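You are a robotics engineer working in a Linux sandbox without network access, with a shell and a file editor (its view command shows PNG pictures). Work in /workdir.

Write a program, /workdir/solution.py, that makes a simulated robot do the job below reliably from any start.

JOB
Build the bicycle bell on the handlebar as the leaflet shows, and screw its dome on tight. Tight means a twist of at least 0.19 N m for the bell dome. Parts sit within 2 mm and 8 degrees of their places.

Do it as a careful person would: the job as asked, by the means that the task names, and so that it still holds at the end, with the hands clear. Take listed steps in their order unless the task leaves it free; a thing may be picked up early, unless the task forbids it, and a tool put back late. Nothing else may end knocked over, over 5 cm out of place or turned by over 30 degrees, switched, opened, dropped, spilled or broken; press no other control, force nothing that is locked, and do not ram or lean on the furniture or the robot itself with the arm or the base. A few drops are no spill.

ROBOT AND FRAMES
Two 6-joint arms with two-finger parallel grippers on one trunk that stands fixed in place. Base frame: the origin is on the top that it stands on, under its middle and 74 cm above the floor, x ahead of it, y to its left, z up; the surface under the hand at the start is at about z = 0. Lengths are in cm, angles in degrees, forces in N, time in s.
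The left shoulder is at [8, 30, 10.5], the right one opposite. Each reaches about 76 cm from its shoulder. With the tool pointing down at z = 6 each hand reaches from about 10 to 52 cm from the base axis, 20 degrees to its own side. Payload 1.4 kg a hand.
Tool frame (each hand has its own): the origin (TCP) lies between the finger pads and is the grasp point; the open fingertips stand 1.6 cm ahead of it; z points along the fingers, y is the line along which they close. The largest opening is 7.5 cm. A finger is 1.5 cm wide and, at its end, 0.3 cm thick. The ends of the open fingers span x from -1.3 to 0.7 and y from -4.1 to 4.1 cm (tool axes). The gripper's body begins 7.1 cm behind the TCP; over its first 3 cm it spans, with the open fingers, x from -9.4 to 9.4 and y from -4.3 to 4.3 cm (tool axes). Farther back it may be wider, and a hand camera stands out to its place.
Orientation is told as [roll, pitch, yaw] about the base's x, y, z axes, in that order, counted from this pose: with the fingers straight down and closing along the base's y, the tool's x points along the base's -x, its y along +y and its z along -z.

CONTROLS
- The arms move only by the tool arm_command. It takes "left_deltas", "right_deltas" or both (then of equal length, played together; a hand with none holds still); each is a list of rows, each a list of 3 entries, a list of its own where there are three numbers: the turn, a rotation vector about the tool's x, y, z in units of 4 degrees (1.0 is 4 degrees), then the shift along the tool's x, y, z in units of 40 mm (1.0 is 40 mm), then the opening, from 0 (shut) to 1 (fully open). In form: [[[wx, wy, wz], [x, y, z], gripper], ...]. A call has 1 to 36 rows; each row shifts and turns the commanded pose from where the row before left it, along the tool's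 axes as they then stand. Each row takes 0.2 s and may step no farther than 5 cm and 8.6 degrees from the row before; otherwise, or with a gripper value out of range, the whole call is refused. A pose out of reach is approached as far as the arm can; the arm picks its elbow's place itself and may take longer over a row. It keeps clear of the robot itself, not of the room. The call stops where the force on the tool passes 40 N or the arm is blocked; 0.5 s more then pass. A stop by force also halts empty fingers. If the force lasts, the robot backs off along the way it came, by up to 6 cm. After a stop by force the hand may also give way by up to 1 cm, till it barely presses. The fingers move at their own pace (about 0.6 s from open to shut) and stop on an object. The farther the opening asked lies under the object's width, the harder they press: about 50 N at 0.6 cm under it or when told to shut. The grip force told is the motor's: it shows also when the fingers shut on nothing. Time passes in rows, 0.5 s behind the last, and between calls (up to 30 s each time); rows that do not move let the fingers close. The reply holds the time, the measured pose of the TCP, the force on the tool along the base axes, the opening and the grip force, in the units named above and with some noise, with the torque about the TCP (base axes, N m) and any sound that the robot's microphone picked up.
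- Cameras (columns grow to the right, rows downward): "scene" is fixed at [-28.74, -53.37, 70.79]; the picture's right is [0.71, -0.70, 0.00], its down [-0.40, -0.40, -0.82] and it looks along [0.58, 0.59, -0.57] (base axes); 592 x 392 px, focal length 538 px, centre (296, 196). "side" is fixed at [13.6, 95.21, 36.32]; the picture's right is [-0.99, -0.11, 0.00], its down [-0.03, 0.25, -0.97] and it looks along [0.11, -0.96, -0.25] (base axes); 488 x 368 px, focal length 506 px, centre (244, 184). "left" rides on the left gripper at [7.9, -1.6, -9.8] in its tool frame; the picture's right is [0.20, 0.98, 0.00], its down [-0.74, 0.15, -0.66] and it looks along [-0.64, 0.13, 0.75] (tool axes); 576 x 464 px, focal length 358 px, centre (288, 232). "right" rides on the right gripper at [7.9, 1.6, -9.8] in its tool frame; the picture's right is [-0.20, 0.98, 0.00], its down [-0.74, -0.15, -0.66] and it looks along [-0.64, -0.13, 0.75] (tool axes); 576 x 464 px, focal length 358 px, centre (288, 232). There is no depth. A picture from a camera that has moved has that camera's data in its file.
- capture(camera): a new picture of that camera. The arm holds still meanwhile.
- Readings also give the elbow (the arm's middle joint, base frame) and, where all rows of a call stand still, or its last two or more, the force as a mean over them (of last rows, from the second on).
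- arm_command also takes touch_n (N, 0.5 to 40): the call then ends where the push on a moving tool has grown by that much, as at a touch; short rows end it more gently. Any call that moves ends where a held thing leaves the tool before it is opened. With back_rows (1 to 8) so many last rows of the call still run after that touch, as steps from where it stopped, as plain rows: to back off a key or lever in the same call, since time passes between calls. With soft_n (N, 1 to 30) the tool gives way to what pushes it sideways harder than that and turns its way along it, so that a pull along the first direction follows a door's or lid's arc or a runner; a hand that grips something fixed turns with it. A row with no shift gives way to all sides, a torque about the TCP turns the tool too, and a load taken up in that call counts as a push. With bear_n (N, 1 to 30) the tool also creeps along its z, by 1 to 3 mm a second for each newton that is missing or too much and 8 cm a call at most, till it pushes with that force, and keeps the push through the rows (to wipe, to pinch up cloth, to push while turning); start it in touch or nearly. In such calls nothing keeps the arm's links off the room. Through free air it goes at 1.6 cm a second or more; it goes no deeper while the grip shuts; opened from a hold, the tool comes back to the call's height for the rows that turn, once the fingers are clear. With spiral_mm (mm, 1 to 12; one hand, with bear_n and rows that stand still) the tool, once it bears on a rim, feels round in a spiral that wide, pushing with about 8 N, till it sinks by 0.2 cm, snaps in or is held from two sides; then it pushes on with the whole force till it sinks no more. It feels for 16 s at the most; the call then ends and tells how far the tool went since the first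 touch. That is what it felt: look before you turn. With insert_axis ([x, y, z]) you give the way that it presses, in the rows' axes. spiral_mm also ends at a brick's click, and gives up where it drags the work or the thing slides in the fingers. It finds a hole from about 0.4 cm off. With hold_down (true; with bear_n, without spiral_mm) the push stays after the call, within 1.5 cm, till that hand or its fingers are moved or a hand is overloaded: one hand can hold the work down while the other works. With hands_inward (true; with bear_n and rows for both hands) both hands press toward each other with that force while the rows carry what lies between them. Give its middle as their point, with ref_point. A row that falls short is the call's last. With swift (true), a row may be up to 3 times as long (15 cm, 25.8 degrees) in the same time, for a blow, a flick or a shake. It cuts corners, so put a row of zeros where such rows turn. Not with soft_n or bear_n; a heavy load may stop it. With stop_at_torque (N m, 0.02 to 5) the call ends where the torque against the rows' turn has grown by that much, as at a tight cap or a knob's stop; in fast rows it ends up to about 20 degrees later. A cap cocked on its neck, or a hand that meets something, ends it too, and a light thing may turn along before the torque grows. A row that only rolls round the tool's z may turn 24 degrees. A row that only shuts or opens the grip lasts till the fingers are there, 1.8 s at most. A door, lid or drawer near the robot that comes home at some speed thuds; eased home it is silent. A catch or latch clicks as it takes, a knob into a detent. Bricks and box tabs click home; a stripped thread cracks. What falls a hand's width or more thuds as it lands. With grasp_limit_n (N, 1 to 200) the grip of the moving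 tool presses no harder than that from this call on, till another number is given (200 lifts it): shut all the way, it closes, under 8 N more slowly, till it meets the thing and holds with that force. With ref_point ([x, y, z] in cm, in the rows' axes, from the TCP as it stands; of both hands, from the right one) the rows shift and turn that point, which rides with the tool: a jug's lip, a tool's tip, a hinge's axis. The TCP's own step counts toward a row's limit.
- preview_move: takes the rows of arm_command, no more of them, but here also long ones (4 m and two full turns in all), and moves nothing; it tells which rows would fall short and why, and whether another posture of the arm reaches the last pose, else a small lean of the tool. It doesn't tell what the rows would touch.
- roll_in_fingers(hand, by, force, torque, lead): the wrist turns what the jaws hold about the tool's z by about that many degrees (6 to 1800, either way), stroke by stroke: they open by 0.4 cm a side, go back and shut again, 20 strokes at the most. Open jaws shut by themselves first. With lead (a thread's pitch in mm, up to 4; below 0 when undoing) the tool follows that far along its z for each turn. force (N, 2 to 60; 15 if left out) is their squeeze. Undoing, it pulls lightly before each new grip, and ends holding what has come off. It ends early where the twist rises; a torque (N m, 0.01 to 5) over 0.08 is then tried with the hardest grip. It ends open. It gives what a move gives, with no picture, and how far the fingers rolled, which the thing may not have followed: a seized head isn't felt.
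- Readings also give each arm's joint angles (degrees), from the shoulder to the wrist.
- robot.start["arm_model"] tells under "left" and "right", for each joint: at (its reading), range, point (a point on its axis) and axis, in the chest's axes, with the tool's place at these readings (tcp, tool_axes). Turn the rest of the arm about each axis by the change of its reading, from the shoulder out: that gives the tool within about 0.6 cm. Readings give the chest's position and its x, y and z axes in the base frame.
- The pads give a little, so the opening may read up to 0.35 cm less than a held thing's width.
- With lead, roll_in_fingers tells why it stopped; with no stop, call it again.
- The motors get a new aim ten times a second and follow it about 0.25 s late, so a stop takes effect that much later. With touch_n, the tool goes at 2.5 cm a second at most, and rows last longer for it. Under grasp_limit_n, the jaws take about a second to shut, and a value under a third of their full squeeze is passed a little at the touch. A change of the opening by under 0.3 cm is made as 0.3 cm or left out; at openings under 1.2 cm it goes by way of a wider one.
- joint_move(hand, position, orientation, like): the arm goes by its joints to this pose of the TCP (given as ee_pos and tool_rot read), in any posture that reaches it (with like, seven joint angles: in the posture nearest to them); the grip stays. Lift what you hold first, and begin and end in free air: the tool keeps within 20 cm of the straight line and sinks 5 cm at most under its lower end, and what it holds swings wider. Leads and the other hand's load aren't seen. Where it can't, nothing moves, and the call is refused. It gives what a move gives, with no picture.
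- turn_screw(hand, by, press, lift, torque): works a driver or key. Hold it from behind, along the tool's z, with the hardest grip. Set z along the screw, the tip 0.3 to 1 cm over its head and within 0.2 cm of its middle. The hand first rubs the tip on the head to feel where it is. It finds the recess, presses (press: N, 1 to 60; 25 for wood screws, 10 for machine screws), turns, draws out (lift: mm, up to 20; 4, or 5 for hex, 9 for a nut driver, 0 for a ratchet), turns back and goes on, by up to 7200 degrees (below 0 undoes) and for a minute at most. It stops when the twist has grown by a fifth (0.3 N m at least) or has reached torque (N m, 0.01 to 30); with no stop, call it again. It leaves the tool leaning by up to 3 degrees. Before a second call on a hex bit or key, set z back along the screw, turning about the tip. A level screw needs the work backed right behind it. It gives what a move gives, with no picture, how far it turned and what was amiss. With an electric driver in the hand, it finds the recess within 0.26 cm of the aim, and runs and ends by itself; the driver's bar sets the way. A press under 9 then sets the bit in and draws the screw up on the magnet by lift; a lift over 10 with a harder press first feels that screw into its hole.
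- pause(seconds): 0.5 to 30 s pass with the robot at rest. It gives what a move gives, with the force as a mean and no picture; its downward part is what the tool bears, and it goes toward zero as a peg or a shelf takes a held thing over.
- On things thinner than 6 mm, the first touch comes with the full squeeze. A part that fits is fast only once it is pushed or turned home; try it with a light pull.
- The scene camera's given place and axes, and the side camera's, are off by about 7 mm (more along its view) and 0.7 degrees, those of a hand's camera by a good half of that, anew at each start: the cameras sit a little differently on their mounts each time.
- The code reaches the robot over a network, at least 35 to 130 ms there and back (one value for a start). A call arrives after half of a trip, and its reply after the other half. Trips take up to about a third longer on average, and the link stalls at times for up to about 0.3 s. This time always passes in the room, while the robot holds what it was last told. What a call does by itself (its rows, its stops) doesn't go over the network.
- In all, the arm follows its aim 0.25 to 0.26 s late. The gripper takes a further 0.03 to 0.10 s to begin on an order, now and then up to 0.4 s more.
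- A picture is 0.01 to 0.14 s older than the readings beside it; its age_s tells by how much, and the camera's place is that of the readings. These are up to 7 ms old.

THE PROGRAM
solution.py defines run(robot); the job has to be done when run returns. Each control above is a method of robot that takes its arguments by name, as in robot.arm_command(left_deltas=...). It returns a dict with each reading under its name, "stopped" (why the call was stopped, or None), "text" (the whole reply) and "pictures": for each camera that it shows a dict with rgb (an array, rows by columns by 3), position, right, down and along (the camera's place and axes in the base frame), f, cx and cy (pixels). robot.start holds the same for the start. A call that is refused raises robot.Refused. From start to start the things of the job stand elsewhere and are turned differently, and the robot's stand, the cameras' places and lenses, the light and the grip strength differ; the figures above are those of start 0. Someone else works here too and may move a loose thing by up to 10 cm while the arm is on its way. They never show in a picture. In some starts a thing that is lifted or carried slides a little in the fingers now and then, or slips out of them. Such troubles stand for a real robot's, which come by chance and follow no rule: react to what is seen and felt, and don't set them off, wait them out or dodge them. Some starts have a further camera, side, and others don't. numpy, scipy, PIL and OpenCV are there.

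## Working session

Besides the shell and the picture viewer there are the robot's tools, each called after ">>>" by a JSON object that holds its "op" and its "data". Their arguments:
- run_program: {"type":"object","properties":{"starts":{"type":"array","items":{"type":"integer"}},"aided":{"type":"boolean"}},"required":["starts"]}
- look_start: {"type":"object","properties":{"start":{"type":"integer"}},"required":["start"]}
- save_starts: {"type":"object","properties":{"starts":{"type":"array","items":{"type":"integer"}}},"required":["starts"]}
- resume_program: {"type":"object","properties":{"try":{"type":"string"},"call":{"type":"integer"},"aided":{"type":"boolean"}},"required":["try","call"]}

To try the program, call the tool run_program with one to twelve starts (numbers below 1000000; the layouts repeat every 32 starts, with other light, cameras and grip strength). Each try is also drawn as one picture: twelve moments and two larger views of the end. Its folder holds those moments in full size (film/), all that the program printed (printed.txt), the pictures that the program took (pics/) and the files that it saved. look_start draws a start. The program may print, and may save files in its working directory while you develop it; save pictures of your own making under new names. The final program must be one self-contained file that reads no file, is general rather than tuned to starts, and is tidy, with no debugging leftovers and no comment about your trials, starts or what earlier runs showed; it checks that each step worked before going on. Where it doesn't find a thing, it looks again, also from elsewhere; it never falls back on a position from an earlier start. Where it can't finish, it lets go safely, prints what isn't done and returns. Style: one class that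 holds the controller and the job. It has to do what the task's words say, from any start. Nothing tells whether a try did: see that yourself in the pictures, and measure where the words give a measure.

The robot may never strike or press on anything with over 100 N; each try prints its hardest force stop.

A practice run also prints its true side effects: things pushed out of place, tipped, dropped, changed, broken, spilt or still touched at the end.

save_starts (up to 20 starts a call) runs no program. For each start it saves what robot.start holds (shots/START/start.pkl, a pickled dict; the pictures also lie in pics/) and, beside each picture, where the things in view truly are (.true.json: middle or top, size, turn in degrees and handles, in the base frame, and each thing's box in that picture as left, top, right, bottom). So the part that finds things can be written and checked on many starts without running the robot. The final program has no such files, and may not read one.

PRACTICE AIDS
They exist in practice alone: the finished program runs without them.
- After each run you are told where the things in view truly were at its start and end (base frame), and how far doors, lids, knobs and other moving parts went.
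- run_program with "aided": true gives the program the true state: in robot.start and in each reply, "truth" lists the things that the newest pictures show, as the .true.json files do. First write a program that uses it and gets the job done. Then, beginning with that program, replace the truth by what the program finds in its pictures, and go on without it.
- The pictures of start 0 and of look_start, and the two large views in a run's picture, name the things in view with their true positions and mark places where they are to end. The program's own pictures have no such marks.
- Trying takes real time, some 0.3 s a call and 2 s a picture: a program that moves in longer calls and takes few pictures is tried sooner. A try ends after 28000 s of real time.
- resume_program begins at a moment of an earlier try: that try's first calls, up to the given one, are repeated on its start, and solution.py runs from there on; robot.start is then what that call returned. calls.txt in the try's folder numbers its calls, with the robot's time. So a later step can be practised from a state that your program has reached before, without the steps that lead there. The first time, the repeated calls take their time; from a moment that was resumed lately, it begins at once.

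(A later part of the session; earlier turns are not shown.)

```bash
cd /workdir/dev; sed -n 420,800p p5_job.py
```

```text
        for needed in ((1, 1), (1, 1), (1, 0), (0, 1)):
            ease = np.sqrt(free.clip(0)) - .15 * (needed @ np.array(strain)) - .005 * np.abs(spots[:, 1])
            chosen.append(spots[ease.argmax()])
            free = free * (norm(spots - chosen[-1], axis=1) > 4)
        return chosen

    def resting_place(self, hand):
        """A free spot for the held part, which lies upright there if the grasp allows."""
        arm, name = self.arms[hand], self.arms[hand].held.name
        spins = pose(np.outer(PARTS[name].alike, Z))
        lays = np.concatenate([lying(name, rest) @ spins for rest in LOOKS[name].rests])
        lay = lays[np.maximum(angle((lays @ inv(arm.held.T))[:, :3, 2], -Z), 38).argmin()]
        places = np.array([pose(Z * yaw, spot) @ lay for spot in self.free_spots(name) for yaw in range(0, 360, 15)])
        tools = places @ inv(arm.held.T)
        spare = np.minimum(inverse(arm, tools)[1], inverse(arm, shifted(tools, Z * HOVER))[1])
        room = self.room(hand, tools, arm.held.width + RELEASE, enough=1)
        return places[(np.minimum(spare, 12) + 20 * room + np.repeat((4, 4, 0, 0), len(places) // 4)).argmax()]

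    def plan(self, name):
        """The first leg of the easiest way to the seat.

        The part may be put down to be taken anew, or handed over in the air to be turned upright.
        Returns None if there is no way.
        """
        part = PARTS[name]
        stops = [self.places[name], self.places['bell'] @ part.seat]
        ratings = [self.rate(name, stops[:1], SLACK), self.rate(name, stops[1:], 0, RELEASE)]
        for detour in (False, True):
            if detour:
                stops += [pose(Z * yaw, spot) for spot in self.free_spots(name)
                          for yaw in range(0, LOOKS[name].yaws, 30)]
                ratings.append(self.rate(name, stops[2:], SLACK))
            effort, places = (np.concatenate(rated, 1) for rated in zip(*ratings))
            effort[:, 1, ~part.grasps.seats] = np.inf
            to_go = np.where(np.arange(len(stops)) == 1, 0, np.inf)
            for _ in range(3 * detour):
                to_go = np.minimum(to_go, 1 + (effort + (effort + to_go[:, None]).min(1, keepdims=True)).min((0, 2)))
            total = effort[:, :1] + effort + to_go[:, None]
            total[:, 0] = np.inf
            if total.min() < 2.5:
                break
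        for h, g in zip(*np.unravel_index(effort[:, 0].argsort(axis=None)[:40], effort[:, 0].shape)):
            if effort[h, 0, g] + 5 < total.min():
                handing = takeovers(name, part.grasps.tools[g], part.grasps.widths[g])[2]
                total[h, 0, g] = effort[h, 0, g] + 5 + np.sort(handing)[:5].mean()
        if total.min() > 25:
            self.say('no plan', total.min(), effort[:, 0].min())  # dbg
            return None
        h, stop, g = np.unravel_index(total.argmin(), total.shape)
        self.say('plan', name, HANDS[h], 'stop', stop, 'total', total.min(), 'efforts', effort[h, 0, g], effort[h, stop, g], 'pick', twist(places[h, 0, g] @ part.grasps.tools[g] @ inv(DOWN)), 'put', twist(places[h, stop, g] @ part.grasps.tools[g] @ inv(DOWN)), 'w', part.grasps.widths[g])  # dbg
        return NS(hand=HANDS[h], width=part.grasps.widths[g], grasp=part.grasps.tools[g], goal=places[h, stop, g],
                  taking=inv(stops[0]) @ places[h, 0, g] @ part.grasps.tools[g], hands_over=stop == 0, seats=stop == 1)

    def strokes_past(self, name):
        """Yields ways to push a part into the open: how easy each is, the hand, its path, and the part's shift.

        Other loose parts are better left alone, but may be pushed along.
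        """
        points = carry(self.places[name], SHAPES[name].points[::10])
        middle = np.r_[points[:, :2].mean(0), points[:, 2].min() + .3]
        turns = np.array([pose(Z * yaw) @ pose(Y * tilt) @ pose(X * roll) @ backed(DOWN, TIP) for yaw, tilt, roll in
                          product(range(0, 360, 30), range(-36, 37, 18), range(-60, 61, 20))])
        turns = shifted(turns, -Z * carry(turns, hull_points(0))[..., 2:].min(1))
        loose = [name, *(other for other in PARTS if other in self.places and not self.over_bell(self.places[other]))]
        fixed = [(self.fixtures, np.eye(4)), *self.placed(*loose)]
        for way, length in product(np.c_[arc(1, count=16), np.zeros(16)], (2, 4, 7)):
            swept, behind = points + Z * .3 + np.outer(range(length + 1), way)[:, None], ((middle - points) @ way).max()
            if clearance(swept, fixed).min() > -.1:
                start, end = (shifted(turns, middle + way * (far - behind)) for far in (-1.3, length))
                paths = np.array([backed(start, 7), backed(start, 3), start, (start + end) / 2, end, backed(end, 7)])
                for step in (2, 4, 3, 1, 0, 5):
                    paths = paths[:, hand_room(paths[step], 0, fixed + self.placed() * (step < 3), 1) > 0]
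                roomy = clearance(middle + way * length + np.outer((0, 4, 6), Z), self.placed(name), 5) / 2
                for hand in HANDS * (paths.size > 0):
                    spare = inverse(self.arms[hand], paths)[1].min(0)
                    ease = roomy + 3 * self.room(hand, paths, 0, name, enough=1.2).min(0) + np.minimum(spare / 6, 1)
                    ease -= angle(paths[0, :, :3, 2], -Z) / 40 + self.repeats(paths[2]) + 99 * (spare < 2)
                    yield ease.max(), hand, paths[:, ease.argmax()], way * length

    def meeting_efforts(self, giver, places, grasps):
        """How awkward it is to hand the held part over in these poses, to these grasps."""
        tools = {giver: places @ inv(self.arms[giver].held.T), partner(giver): places @ grasps}
        from_bell = norm(places[:, :2, 3] - self.places['bell'][:2, 3], axis=1)
        effort = places[:, 2, 3] / 8 + 2 * ramp(from_bell, 9, 3)
        for hand, T in tools.items():
            effort[(T[:, 2, 2] > .2) | (angle(T[:, :3, 2], places[:, :3, 3] - self.arms[hand].foot) > 110)] = np.inf
        for (hand, T), back in product(tools.items(), (0, APART)):
            free = effort < 1e4
            effort[free] += np.exp((6 - inverse(self.arms[hand], backed(T[free], back))[1]) / 6)
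        for (hand, T), back in product(tools.items(), (0, APART)):
            free = effort < 1e4
            room = hand_room(backed(T[free], back), 4, [(self.fixtures, np.eye(4)), *self.placed()])
            effort[free] += np.exp(np.minimum((1.5 - room) / .5, 20))
        return effort

    def meeting(self, giver):
        """Where the other hand can take the held part over: its pose in the air, the grasp and the width."""
        held, dice = self.arms[giver].held, np.random.default_rng(0)
        grasps, widths, handing = takeovers(held.name, inv(held.T), held.width)
        giving, points = [(finger_shape(held.width), inv(held.T))], SHAPES[held.name].points[::20]
        handing += [3 * hidden(giving, eye[:3, 3], points, 0).mean() for eye in grasps @ self.arms[partner(giver)].mount]
        k = dice.choice(np.flatnonzero(handing < handing.min() + .7), 20000)
        places = pose(Rotation.from_quat(dice.normal(size=(len(k), 4))).as_rotvec(degrees=True),
                      dice.uniform((14, -20, 5), (42, 20, 24), (len(k), 3)))
        for spread in (3, 2, 1, 0):
            effort = handing[k] + self.meeting_efforts(giver, places, grasps[k])
            best = np.repeat(effort.argsort()[:20], 40)
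            k, places = k[best], nudged(places[best], spread * dice.normal(0, (5, 5, 5, 1, 1, 1), (len(best), 6)))
        self.say('meeting', effort.min(), handing[k[0]], places[0, :3, 3], *[(T[:3, 2].round(1), T[:3, 0].round(1)) for T in (places[0] @ inv(held.T), places[0] @ grasps[k[0]])], widths[k[0]])  # dbg
        if effort.min() > 100:
            raise Trouble(f'the {held.name} cannot be handed over')
        return places[0], grasps[k[0]], widths[k[0]]

    # -- handling

    def correct(self, pic, seen, known):
        """Takes the difference between where a thing is seen and where it is for the hand's error in this posture."""
        arm = self.arms[pic.hand]
        arm.drift = known @ inv(seen) @ arm.drift
        self.repose(pic)

    def anchor(self, name, pic, spread):
        """Corrects the hand's place by the bell or the board, if the picture shows enough of it for so great a change."""
        held, known = self.arms[pic.hand].held, self.places[name]
        screens = self.placed('bell', 'board', 'leaflet') + ([(SHAPES[held.name], pic.tool @ held.T)] if held else [])
        found = max((fit(SHAPES[name], known, pic, spread, reaches, screens)
                     for reaches in (WIDE, (24, 18, 13) + WIDE)), key=lambda found: found.match)
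        self.say('anchor', name, found.match, found.share, gap(found.T, known))  # dbg
        if found.match > LOOKS[name].match * np.clip(norm((found.T - known)[:3, 3]), .35, 1) and found.share > .15:
            self.correct(pic, found.T, known)
            return True

    def check_hold(self, pic):
        """Measures how the part sits in the fingers, and tells whether it is to be seen there.

        How deep it sits is known better by touch than by a picture.
        """
        held, axes = self.arms[pic.hand].held, pic.tool[:3, :3]
        body, before, screens = in_hand(SHAPES[held.name]), pic.tool @ held.T, self.placed('leaflet', 'board')
        is_dome, loose = held.name == 'dome', [3, 8, 5, .3, .04, .015]
        tight = [.1, .3, .1, .1, .03, .01] if is_dome else [.5, 1, 2, .1, .03, .01]
        found = measure(body, pic, before, tight, loose, screens, axes)
        if is_dome:  # it is held deep enough to slide down without falling
            slid = max((measure(body, pic, shifted(before, -Z * drop), tight, loose, screens, axes)
                        for drop in (.2, .4, .6, .8)), key=lambda found: found.match)
            found = slid if slid.match > found.match + .12 else found
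        self.say('hold', held.name, found.note[:2], gap(inv(pic.tool) @ found.T, held.T), self.robot.true(held.name, found.T, pic))  # dbg
        if found.match < .6 * LOOKS[held.name].match:
            tip = carry(pic.tool, Z * TIP)
            starts = [pose(axis * turn, tip) @ shifted(before, -tip)
                      for axis in (axes[:, 1], before[:3, 2]) for turn in range(-48, 49, 12)]
            moved = max((fit(body, slide(body, T, pic, 20, screens)[1], pic, [3, 10, 10, .5, .05, .04], WIDE[2:],
                             screens, T, axes) for T in starts), key=lambda found: found.match)
            self.say('moved?', moved.match, gap(inv(pic.tool) @ moved.T, held.T))  # dbg
            found = moved if moved.match > found.match + .12 else found
        self.robot.show(pic, [(held.name, found.T), ('bell', self.places['bell'])], 'hold')  # dbg
        held.T = inv(pic.tool) @ found.T
        return found.match > .4 * LOOKS[held.name].match

    def shove(self, name):
        """Pushes a part along the table with the shut fingers, out of a place where it can't be taken."""
        ease, hand, path, shift = max(self.strokes_past(name), key=lambda stroke: stroke[0], default=(-np.inf,) * 4)
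        self.say('shove', name, ease, hand, shift, twist(path[2] @ inv(DOWN)) if ease > -99 else '')  # dbg
        if ease > -5:
            self.tried.append(path[2])
            self.arms[hand].opening = 0
            self.go(hand, path[0])
            self.follow(hand, through(path[:3], .8))
            path = shifted(path, Z * (self.lower(hand, path[2], .9) + .15))
            self.places[name] = shifted(self.places[name], shift)
            self.follow(hand, through(path[2:], .6))

    def close_in(self, name):
        """Brings an open hand over a part, following it if it isn't where it was. Returns the leg of its way."""
        for _ in range(6):
            leg, before = self.plan(name), self.places[name]
            if not leg:
                self.shove(name)
                raise Trouble(f'there is no way to take hold of the {name}')
            self.tried.append(before @ leg.taking)
            self.arms[leg.hand].opening = opening = min(leg.width + SLACK, WIDEST)
            self.go(leg.hand, drawn(before @ leg.taking, HOVER))
            pic = self.look(leg.hand)
            for fixed in sorted({'board', 'bell'} & set(self.places), reverse=True):
                if clearance(before[None, :3, 3], [(SHAPES[fixed], self.places[fixed])], 6) < 6:
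                    self.anchor(fixed, pic, [.05, .05, .7, .5, .5, .1])
            found = measure(SHAPES[name], pic, before, [1, 1, 10, 1, 1, .1], [8, 8, 10, 1, 1, .4],
                            self.placed(name, 'board'))
            self.say('hover', name, found.note, found.share, gap(found.T, before))  # dbg
            self.robot.show(pic, [(name, found.T)], 'hover')  # dbg
            others = [rest for rest in LOOKS[name].rests if angle(lying(name, rest)[2, :3], found.T[2, :3]) > 20]
            if self.spot(name, pic, others if found.match > .8 * LOOKS[name].match else None, merit(found) + .03):
                continue
            if found.match < .6 * LOOKS[name].match:
                raise Trouble(f'the {name} is no longer where it was')
            self.places[name] = place = self.grounded(name, found.T)
            self.correct(pic, pose(shift=found.T[:3, 3]), pose(shift=place[:3, 3]))
            room, planned = self.room(leg.hand, np.array([place, before]) @ leg.taking, opening, name)
            miss = gap(place, before)
            if norm(miss[:3]) < 10 and norm(miss[3:]) < 1.5 and room > min(planned, 0) - .1:
                return leg
        raise Trouble(f'the {name} could not be measured')

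    def feel_height(self, hand, tool):
        """Learns the hand's true height by touching the nearest flat and free spot with the open fingertips.

        A large error is believed only when a touch at another spot bears it out.
        """
        arm, width, errors = self.arms[hand], self.width(hand), []
        lowest, hover = min(carry(tool, hull_points(width)), key=lambda point: point[2]), drawn(tool, HOVER)
        asides = np.mgrid[-5:5.1:.5, -5:5.1:.5, 0:1].reshape(3, -1).T
        shifts = np.concatenate([asides + Z * (level - lowest[2]) for level in (0, BOARD_TOP)])
        ground = [(self.fixtures, np.eye(4)), *self.placed('bell', 'leaflet', *PARTS)]
        shifts = shifts[(clearance((lowest + shifts - Z * .5)[:, None], ground) < -.45) & (shifts[:, 2] > -2.5)
                        & (inverse(arm, shifted(hover, shifts * [1, 1, 0]))[1] > 2)
                        & (self.room(hand, shifted(tool, shifts + Z * .5), width, enough=1.2) > .2)]
        while len(shifts) and len(errors) < 3:
            shift = min(shifts, key=norm)
            way = [hover, shifted(hover, shift * [1, 1, 0]), drawn(shifted(tool, shift), RISE)]
            is_free = self.room(hand, through(way, .5), width, enough=1.2).min() > .2
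            shifts = shifts[norm(shifts - shift, axis=1) > 2.5 * is_free]
            if is_free:
                self.follow(hand, through(way, .7))
                error = -self.lower(hand, shifted(tool, shift), .9)
                self.say('touch', shift, error, 'drift', twist(arm.drift))  # dbg
                is_right = abs(error) < .4 or abs(error) < .8 and any(abs(error - other) < .15 for other in errors)
                arm.drift = shifted(arm.drift, Z * error * is_right)
                if norm(shift[:2]) or not is_right:
                    self.follow(hand, through([self.tool(hand), *way[::-1]], .8))
                if is_right:
                    return
                errors.append(error)
        self.say('no touch')  # dbg

    def pinch(self, hand, width):
        """Shuts the fingers, and tells whether they have met something of this width."""
        self.grip(hand, max(width - .9, 0))
        self.say('grip', self.width(hand), self.reading[hand + '_finger_force'])  # dbg
        return abs(self.width(hand) + .15 - width) < .3

    def take(self, name, leg):
        """Comes down round a part and shuts the fingers on it."""
        hand, tool = leg.hand, self.places[name] @ leg.taking
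        self.move(hand, shifted(tool, Z * .6))
        if norm(gap(tool, self.tool(hand))[3:5]) > .6:
            raise Trouble(f'the hand does not get to the {name}')
        if self.lower(hand, tool) > .3:
            raise Trouble(f'a finger has come down on something by the {name}')
        if not self.pinch(hand, leg.width):
            raise Trouble(f'the fingers missed the {name}')
        off = twist(inv(self.tool(hand)) @ tool) * [0, 1, 0, 1, 0, 1]
        self.say('off', off)  # dbg
        self.arms[hand].held = NS(name=name, width=self.width(hand), T=pose(off[:3], off[3:]) @ inv(leg.grasp))
        del self.places[name]

    def pick(self, name):
        """Takes a part up, and returns the leg of its way that the grasp is meant for."""
        leg = self.close_in(name)
        hand, before = leg.hand, self.places[name]
        self.feel_height(hand, before @ leg.taking)
        self.move(hand, drawn(before @ leg.taking, 1.3), .5)
        pic = self.look(hand)
        found = measure(in_hand(SHAPES[name]), pic, before, [.5, .5, 5, .5, .5, .01], [8, 8, 5, .5, .5, .02],
                        self.placed(name, 'board'))
        self.say('close', name, found.note[:2], found.share, gap(found.T, before))  # dbg
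        self.robot.show(pic, [(name, found.T)], 'close'); self.say('true', self.robot.true(name, found.T, pic))  # dbg
        if found.match < .7 * LOOKS[name].match:
            raise Trouble(f'the {name} is not between the fingers')
        self.places[name] = found.T
        self.take(name, leg)
        self.draw_back(hand)
        return leg

    def over_bell(self, T):
        return norm((T - self.places['bell'])[:2, 3]) < 5 and T[2, 3] > TABLE_TO_FLOOR - 1

    def find_again(self, name):
        """Looks for a part that is missing, first where it was last known to be."""
        bell = self.places['bell']
        if not self.over_bell(self.last_known[name]):
            self.find([name], .02 + self.near(self.last_known[name], 7))
        if name not in self.places:
            self.places[name] = bell @ PARTS[name].seat
            try:
                is_found = any(self.inspect(name, pic) or self.spot(name, pic) or self.spot_astray(name, pic)
                               for pic in self.views_of(name))
            except Trouble:
                is_found = False
            if not is_found:
                del self.places[name]
                self.find([name], .02 + self.near(bell, 7))
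        if name not in self.places:
            raise Failure(f'the {name} is nowhere to be seen')

    def let_go(self, hand):
        arm = self.arms[hand]
        self.places[arm.held.name], arm.held = self.tool(hand) @ arm.held.T, None
        self.grip(hand, self.width(hand) + .15 + RELEASE)
        self.draw_back(hand)

    def put_down(self, hand, place):
        """Lays the held part at this place on the table."""
        held = self.arms[hand].held
        goal = place @ inv(held.T)
        self.go(hand, shifted(goal, Z * HOVER))
        self.check_hold(self.look(hand))
        if self.can_hold(hand, place):
            goal = place @ inv(held.T)
        goal = shifted(goal, -Z * carry(goal @ held.T, SHAPES[held.name].corners)[:, 2].min())
        self.move(hand, shifted(goal, Z * .8))
        self.lower(hand, goal, 1.)
        self.let_go(hand)
        self.places[held.name] = self.grounded(held.name, self.places[held.name])

    def view_partner(self, hand):
        """Corrects the hand's place by a picture of the other hand and of the part that it holds."""
        pic, other = self.look(hand), partner(hand)
        held, tool = self.arms[other].held, self.tool(other)
        body, fingers = in_hand(SHAPES[held.name]), finger_shape(self.width(other), inv(held.T))
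        both, place = shape(body, fingers), tool @ held.T
        starts = [place, slide(both, place, pic, 36)[1], slide(body, place, pic, 36, [(fingers, place)])[1]]
        found = max((fit(both, T, pic, [1, 1, 1, .4, .4, .4], reaches, (), place)
                     for T in starts for reaches in (NARROW, WIDE)), key=lambda found: found.match)
        self.say('partner', found.match, found.share, gap(found.T, place))  # dbg
        if found.match > .25:
            self.correct(pic, found.T, place)
        found = measure(body, pic, place, [1, 1, 1, .05, .05, .05], [3, 3, 3, .2, .2, .2], [(fingers, place)])
        self.say('offered', found.note[:2], found.share, gap(found.T, place))  # dbg
        self.robot.show(pic, [(held.name, found.T), (fingers, place)], 'offered')  # dbg
        if found.match > .7 * LOOKS[held.name].match:
            self.correct(pic, found.T, place)

    def hand_over(self, giver):
        """Passes the held part to the other hand, which lays it down upright."""
        taker, held = partner(giver), self.arms[giver].held
        self.check_hold(self.look(giver))
        place, grasp, width = self.meeting(giver)
        self.go(giver, place @ inv(held.T))
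        self.check_hold(self.look(giver))
        place = self.tool(giver) @ held.T
        self.arms[taker].opening = min(width + SLACK, WIDEST)
        self.travel(taker, backed(place @ grasp, APART))
        for back in (HOVER, 1.8):
            self.settle(taker, backed(place @ grasp, back), .1, 2)
            self.view_partner(taker)
        self.robot.snapshot(self)  # dbg
        for back in (0, -.3):
            self.settle(taker, backed(place @ grasp, back), .1, 3)
            self.robot.capture(camera=taker)  # dbg
            if self.pinch(taker, width):
                break
            self.grip(taker, width + SLACK)
        else:
            raise Trouble(f'the other hand missed the {held.name}')
        taken = NS(name=held.name, width=self.width(taker), T=inv(self.tool(taker)) @ self.tool(giver) @ held.T)
        self.arms[taker].held, self.arms[giver].held = taken, None
        self.grip(giver, held.width + .15 + RELEASE)
        self.move(giver, backed(self.tool(giver), APART), .7)
        if not self.holds(taker):
            raise Trouble(f'the {held.name} fell as it was handed over')
        self.put_down(taker, self.resting_place(taker))

    def miss(self, hand, goal):
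        """The step that takes the held part to a pose on the bell, in the bell's frame."""
        return gap(goal, inv(self.places['bell']) @ self.tool(hand) @ self.arms[hand].held.T)

    def view_bell(self, hand):
        """Corrects the hand's place by a picture of the bell, and the hold on a part with it."""
        pic, held = self.look(hand), self.arms[hand].held
        hides_depth = held and held.name == 'dome' and -self.miss(hand, np.eye(4))[5] < POST_TOP - .3
        if not self.anchor('bell', pic, [.1, .1, .5, .3, .3, .005] if hides_depth else ADRIFT):
            raise Trouble('the base of the bell is not to be seen')
        if held and not self.check_hold(pic):
            raise Trouble(f'the {held.name} is not to be seen in the fingers')
        return pic

    def line_up(self, hand, seat, height, within):
        """Brings the held part over its seat by sight, its underside at this height over the bell's floor."""
        held, over = self.arms[hand].held, shifted(seat, Z * (height - seat[2, 3]))
        for _ in range(4):
            if not self.can_hold(hand, self.places['bell'] @ seat):
```

```bash
cd /workdir/dev; sed -n 800,1170p p5_job.py
```

```text
            if not self.can_hold(hand, self.places['bell'] @ seat):
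                raise Trouble(f'the {held.name} has turned too far in the fingers')
            self.settle(hand, self.places['bell'] @ over @ inv(held.T), within * .7)
            self.view_bell(hand)
            miss = self.miss(hand, over)
            self.say('line up', height, miss)  # dbg
            if norm(miss[3:5]) < within and norm(miss[:3]) < 2:
                return
        if norm(miss[3:5]) > within + .25 or norm(miss[:3]) > 5:
            raise Trouble(f'the {held.name} could not be lined up')

    def on_pin(self, hand, seat):
        """Tells whether the held part has gone onto its pin.

        If it stands on the pin's top instead, its height there tells how far off its distance from the camera is.
        """
        pic, held = self.view_bell(hand), self.arms[hand].held
        miss, length = self.miss(hand, seat), PARTS[held.name].entry - seat[2, 3]
        sunk = length + miss[5]
        self.say('home?', miss)  # dbg
        if sunk > min(length / 2, .42):
            return miss[5] < .4 and norm(miss[3:5]) < .35
        ray = (pic.tool @ held.T - pic.T)[:3, 3]
        held.T = inv(pic.tool) @ shifted(pic.tool @ held.T, ray * np.clip(sunk, -.5, .5) / ray[2])
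        return False

    def come_over(self, hand, seat):
        """Brings the held part down beside the post, till it is just over its pin."""
        held, bell = self.arms[hand].held, self.places['bell']
        wide = shifted(seat, .4 * unit(seat[:3, 3] * [1, 1, 0]))
        self.go(hand, bell @ shifted(wide, Z * HOVER) @ inv(held.T))
        self.line_up(hand, wide, POST_TOP + .6, .2)
        self.move(hand, bell @ shifted(wide, Z * (PARTS[held.name].entry + .6 - seat[2, 3])) @ inv(held.T), .5)

    def come_down(self, hand, seat):
        """Lines the held part up with its pin and lowers it till it bears. Returns its height over the seat."""
        held = self.arms[hand].held
        self.line_up(hand, seat, PARTS[held.name].entry + .45, .07)
        self.robot.snapshot(self)  # dbg
        return self.lower(hand, self.places['bell'] @ seat @ inv(held.T), .5)

    def inspect(self, name, pic, *absent):
        """Measures how a part sits on its pin. Returns its turn and its height from the seat, or None if unseen."""
        part, screens = PARTS[name], self.placed(name, *absent)
        if name == 'dome' and any(self.inspect(under, pic, name) for under in ('bridge', 'striker')):
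            return None
        seats = self.places['bell'] @ part.seat @ pose(np.outer(part.alike, Z))
        seat = seats[norm(gap(seats, self.places[name])[:, :3], axis=1).argmin()]
        yaws = range(-80, 81, 20) if name in TURNING else (0,)
        starts = [shifted(seat, Z * height) @ pose(Z * yaw)
                  for height in np.arange(0, part.entry - part.seat[2, 3], .4) for yaw in yaws]
        found = max((fit(in_hand(SHAPES[name]), T, pic, [2, 2, 10, .02, .02, .15], WIDE[1:], screens) for T in starts),
                    key=lambda found: found.match * min(found.share, .2))
        off = gap(found.T, seat)
        self.say('inspect', name, found.match, found.share, off)  # dbg
        self.robot.show(pic, [(name, found.T), ('bell', self.places['bell'])], 'seated')  # dbg
        if found.match > part.match and found.share > .15 and norm(off[3:5]) < .2:
            self.places[name] = nudged(seat, off * [0, 0, name in TURNING, 0, 0, off[5] > .15])
            return NS(seat=seat, turn=off[2] * (name in TURNING), height=off[5])

    def views_of(self, name):
        """Yields pictures of a part on the bell: from where the hand is, then from the places that show it best."""
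        pic, place, views = self.look(self.active), self.places[name], []
        if self.anchor('bell', pic, ADRIFT):
            yield pic
        for hand, arm in self.arms.items():
            tools = pose(np.outer(range(0, 360, 30), Z), place[:3, 3] * [1, 1, 0] + Z * 14) @ DOWN
            for tool in tools[(inverse(arm, tools)[1] > 3) & (self.room(hand, tools, WIDEST) > 1)]:
                arm.lens.T = tool @ arm.mount
                share = edges(SHAPES[name], place, arm.lens, [(OPEN_HAND, tool), *self.placed(name)]).share
                views.append(NS(hand=hand, tool=tool, share=share))
        for _ in range(3):
            view = max(views, key=lambda view: view.share / (1 + self.repeats(view.tool)))
            self.tried.append(view.tool)
            self.arms[view.hand].opening = WIDEST
            self.go(view.hand, view.tool)
            yield self.view_bell(view.hand)

    def take_seated(self, name, hand, taking, width):
        """Takes hold of a part that is on its pin."""
        tool = self.places[name] @ taking
        self.tried.append(tool)
        self.doubt_parts()
        self.arms[hand].opening = width + NEAR
        self.go(hand, drawn(tool, HOVER))
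        for distance in (HOVER, 1.5):
            self.settle(hand, drawn(tool, distance), .08)
            self.view_bell(hand)
        self.take(name, NS(hand=hand, taking=taking, grasp=taking, width=width))

    def grasp_seated(self, name, goal):
        """Takes hold of a part on its pin in such a way that it can be moved to the goal. Returns the hand."""
        part, here = PARTS[name], self.places[name]
        effort = np.array([self.efforts(hand, name, np.array([here, goal]), (0, NEAR)).max(0) for hand in HANDS])
        h, spin, g = np.unravel_index(effort.argmin(), effort.shape)
        self.say('grasp seated', name, HANDS[h], effort.min(), part.grasps.widths[g])  # dbg
        if effort.min() > 30:
            raise Trouble(f'there is no room to take hold of the {name}')
        self.take_seated(name, HANDS[h], pose(Z * part.alike[spin]) @ part.grasps.tools[g], part.grasps.widths[g])
        return HANDS[h]

    def reseat(self, name, seat, anew):
        """Turns a part that is on its pin to its place and lets it down, or else puts it on anew."""
        here = self.places[name]
        hand = self.grasp_seated(name, seat)
        if anew:
            self.move(hand, shifted(self.tool(hand), Z * HOVER), .7)
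            return self.fit_on(hand, seat)
        held, level = self.arms[hand].held, shifted(seat, Z * (here - seat)[2, 3])
        try:
            self.follow(hand, between(here, level, 1., 3.) @ inv(held.T))
            self.lower(hand, seat @ inv(held.T))
        finally:
            self.let_go(hand)

    def set_right(self, name):
        """Makes sure that a part sits down on its seat and points the right way."""
        was_high, is_topmost = False, name == self.assembled()[-1]
        for _ in range(5):
            found = next(filter(None, (self.inspect(name, pic) for pic in self.views_of(name))), None)
            if not found:
                raise Trouble(f'the {name} is not on its pin')
            is_high = found.height > .17 and is_topmost
            if abs(found.turn) < (3.5 if is_topmost else 4.5) and not is_high:
                return
            self.reseat(name, found.seat, is_high and was_high)
            was_high = is_high and not was_high
        raise Trouble(f'the {name} does not stay in its place')

    def fit_on(self, hand, place):
        """Puts the held part on its pin and leaves it there."""
        held, seat = self.arms[hand].held, inv(self.places['bell']) @ place
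        self.doubt_parts()
        self.come_over(hand, seat)
        for aside in (0, 0, .1, -.1, 0, .17, -.17):  # along the tool's x, of which its camera tells least
            self.come_down(hand, shifted(seat, aside * (seat @ inv(held.T))[:3, 0] * [1, 1, 0]))
            if self.on_pin(hand, seat):
                return self.let_go(hand)
            rise = self.miss(hand, seat)[5] + PARTS[held.name].entry + .75 - seat[2, 3]
            self.move(hand, shifted(self.tool(hand), Z * rise), .5)
        raise Trouble(f'the {held.name} would not go on')

    # -- screwing

    def stroke(self, hand):
        """The hand's poses on the dome, clockwise, over the longest arc that it can turn."""
        arm, dome = self.arms[hand], PARTS['dome']
        tools = self.places['bell'] @ pose(np.outer(range(360, -360, -7), Z)) @ dome.seat @ dome.grasps.tools[0]
        spare = np.minimum(inverse(arm, tools)[1], inverse(arm, shifted(tools, Z * HOVER))[1])
        free = (spare > 4) & (self.room(hand, tools, 2 * DOME_RADIUS + NEAR, *PARTS) > 0)
        return max(np.split(tools, np.flatnonzero(~free)), key=len)[1:]

    def round_post(self, hand, turns):
        """The tool's poses when it is turned clockwise about the post by these angles."""
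        bell = self.places['bell']
        return bell @ pose(np.outer(turns, -Z)) @ inv(bell) @ self.tool(hand)

    def is_fast(self, hand):
        """Tries with a light pull whether the held part is fast."""
        low, pulled = self.tool(hand)[2, 3], 0
        for _ in range(14):
            self.move(hand, shifted(self.tool(hand), Z * .25))
            if self.tool(hand)[2, 3] > low + .4:
                return False
            pulled += .25 * (self.reading[hand + '_force'][2] < 0)
            if self.reading[hand + '_force'][2] < -5:
                break
        self.say('fast', pulled, self.tool(hand)[2, 3] - low, self.reading[hand + '_force'][2])  # dbg
        self.move(hand, shifted(self.tool(hand), -Z * pulled))
        return True

    def start_thread(self, hand, stroke):
        """Turns the dome a little while pressing it on the post, and makes sure that the thread has taken."""
        self.stay(hand, 2, bear_n=7)
        self.follow(hand, self.round_post(hand, 7 * np.arange(1, min(len(stroke), 15))), bear_n=7, stop_at_torque=.3)
        self.say('start', self.miss(hand, PARTS['dome'].seat)[3:], self.reading[hand + '_force'], self.reading[hand + '_wrist_torque'])  # dbg
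        if not self.is_fast(hand):
            raise Trouble('the thread of the dome has not taken')

    def along(self, hand, stroke):
        """How far along the stroke the hand is."""
        return norm(gap(stroke, self.tool(hand))[:, :3], axis=1).argmin()

    def grip_anew(self, hand, stroke):
        """Opens the fingers, turns back high over the lever's thumb pad, and grips the dome again."""
        self.grip(hand, 2 * DOME_RADIUS + NEAR)
        back = shifted(stroke[self.along(hand, stroke)::-1], Z * 1.2)
        self.follow(hand, np.r_[between(self.tool(hand), back[0], .5), back])
        self.settle(hand, stroke[0], .1, 3)
        self.say('regrip', gap(stroke[0], self.tool(hand)))  # dbg
        self.grip(hand, 0, grasp_limit_n=25)
        if abs(self.width(hand) + .15 - 2 * DOME_RADIUS) > .4:
            raise Trouble('the fingers missed the dome')

    def tighten(self, hand):
        """Turns on in small steps till the twist is well over what is asked."""
        twists = [0]
        while len(twists) < 30 and np.mean(twists[-2:]) < 2 * TIGHT:
            self.follow(hand, self.round_post(hand, [1.5] * 4))
            twists.append(self.reading[hand + '_wrist_torque'][2])
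        self.say('twists', np.array(twists))  # dbg
        return np.mean(twists[-2:]) >= 2 * TIGHT

    def set_dome_on(self, hand):
        """Sets the held dome on the post, and starts its thread."""
        stroke = self.stroke(hand)
        seat = inv(self.places['bell']) @ stroke[0] @ inv(PARTS['dome'].grasps.tools[0])
        self.doubt_parts()
        self.come_over(hand, seat)
        if self.come_down(hand, seat) > .6:
            raise Trouble('the dome rests on something')
        self.start_thread(hand, stroke)

    def retake_dome(self):
        """Takes hold of the dome on the post, and makes sure that its thread has taken. Returns the hand."""
        hand = max(HANDS, key=lambda hand: len(self.stroke(hand)))
        stroke = self.stroke(hand)
        self.take_seated('dome', hand, inv(self.places['dome']) @ stroke[0], 2 * DOME_RADIUS)
        self.start_thread(hand, stroke)
        return hand

    def screw_tight(self, hand):
        """Screws the started dome down, stroke by stroke, and leaves it."""
        self.arms[hand].held, self.places['dome'] = None, self.places['bell'] @ PARTS['dome'].seat
        self.robot.snapshot(self)  # dbg
        stroke = self.stroke(hand)
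        turned = 7 * self.along(hand, stroke)
        while turned < 6 * 360:
            self.grip_anew(hand, stroke)
            stopped = self.follow(hand, stroke[1:], stop_at_torque=.18)
            turned += 7 * max(self.along(hand, stroke), 10)
            self.say('stroke', turned, self.reading[hand + '_force'], self.reading[hand + '_wrist_torque'])  # dbg
            if stopped:
                self.grip_anew(hand, stroke)
                if self.tighten(hand):
                    self.checked = set(PARTS) - {'lever'}
                    self.grip(hand, 2 * DOME_RADIUS + NEAR)
                    return self.draw_back(hand)
        raise Trouble('the dome does not get tight')

    # -- the job

    def is_on_pin(self, name):
        off = gap(self.places[name], self.places['bell'] @ PARTS[name].seat)
        return norm(off[3:5]) < .2 and abs(off[5]) < PARTS[name].entry and self.places[name][2, 2] > .95

    def assembled(self):
        """The parts that are on their pins, up to the first one that isn't."""
        return list(takewhile(self.is_on_pin, PARTS))

    def doubt_parts(self):
        """Has the parts on the bell checked again, as far as a tight dome doesn't shut them in."""
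        self.checked -= {'lever'} if 'dome' in self.checked else set(PARTS)

    def check(self, name):
        if name != 'dome':
            self.set_right(name)
            self.checked |= {name, 'gear'} if name == 'bridge' else {name}  # the bridge keeps the gear on its pin
        else:
            self.screw_tight(self.retake_dome())

    def take_off(self, name):
        """Lays a part on the table that lies astray on the bell, or is in the way of an earlier one."""
        if 'dome' in self.checked:
            raise Failure('the lever is not to be seen in its place under the dome')
        self.doubt_parts()
        if self.is_on_pin(name):
            hand = self.grasp_seated(name, self.places[name])
            self.move(hand, shifted(self.tool(hand), Z * HOVER), .7)
        else:
            hand = self.pick(name).hand
        self.put_down(hand, self.resting_place(hand))

    def advance(self, name):
        """Takes a part one leg nearer to its seat."""
        leg = self.pick(name)
        if leg.hands_over:
            self.hand_over(leg.hand)
        elif not leg.seats:
            self.put_down(leg.hand, leg.goal)
        elif name != 'dome':
            self.fit_on(leg.hand, leg.goal)
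        else:
            self.set_dome_on(leg.hand)
            self.screw_tight(leg.hand)

    def proceed(self):
        """Does what is due next, and tells whether the job is done."""
        self.robot.snapshot(self)  # dbg
        for name in PARTS:
            if name not in self.places:
                self.find_again(name)
        on = self.assembled()
        missing = list(PARTS)[len(on):]
        due = ([(self.take_off, name) for name in missing[::-1] if self.over_bell(self.places[name])]
               + [(self.check, name) for name in on[::-1] if name not in self.checked]
               + [(self.advance, name) for name in missing])
        for step, name in due[:1]:
            self.say('==', step.__name__, name)  # dbg
            try:
                step(name)
            except Trouble:
                self.last_known[name] = self.places.pop(name, self.tool(self.active))
                self.doubt_parts()
                raise
        return not due

    def free_hands(self):
        """Draws the hands out of the work, and lays down what one of them still holds."""
        for hand, arm in sorted(self.arms.items(), key=lambda item: bool(item[1].held)):
            is_stuck = self.reading[hand + '_force'][2] < -12
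            if is_stuck or not self.holds(hand):
                arm.held = None
            if not arm.parked:
                if not arm.held:
                    self.grip(hand, self.width(hand) + .15 + RELEASE)
                if self.arms[partner(hand)].held:
                    self.move(hand, backed(self.tool(hand), HOVER), .7)
                elif self.tool(hand)[2, 3] < 12:
                    self.draw_back(hand)
            if arm.held:
                self.put_down(hand, self.resting_place(hand))

    def persist(self, step, tries):
        """Repeats a step till it tells that it is through. A trouble costs three tries, and the hands are freed."""
        trouble = None
        while tries > 0:
            try:
                if trouble:
                    self.free_hands()
                if step():
                    return
                trouble, tries = None, tries - 1
            except Trouble as caught:
                self.say('TROUBLE', caught)  # dbg
                trouble, tries = caught, tries - 3
        raise Failure(trouble or 'the parts do not stay in their places')

    def withdraw(self):
        self.free_hands()
        for hand in sorted(HANDS, key=lambda hand: hand != self.active):
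            self.park(hand)
        return True

    def build(self):
        try:
            if not self.places:  # dbg
                for hand in HANDS:  # dedent
                    self.move(hand, shifted(self.tool(hand), [-10, 0, 3]), 3)  # dedent
                self.persist(self.survey, 9)  # dedent
            self.persist(self.proceed, 100)
        except (Failure, Trouble) as failure:
            print(f'Stopped: {failure}. Not done: {", ".join(name for name in PARTS if name not in self.checked)}.')
        try:
            self.persist(self.withdraw, 9)
        except Failure as failure:
            print(f'The hands are not clear: {failure}.')


def run(robot):
    robot = __import__('logged').Logged(robot, globals())  # dbg
    try:  # dbg
        BellBuilder(robot).build()  # dedent
    finally: robot.save()  # dbg
```

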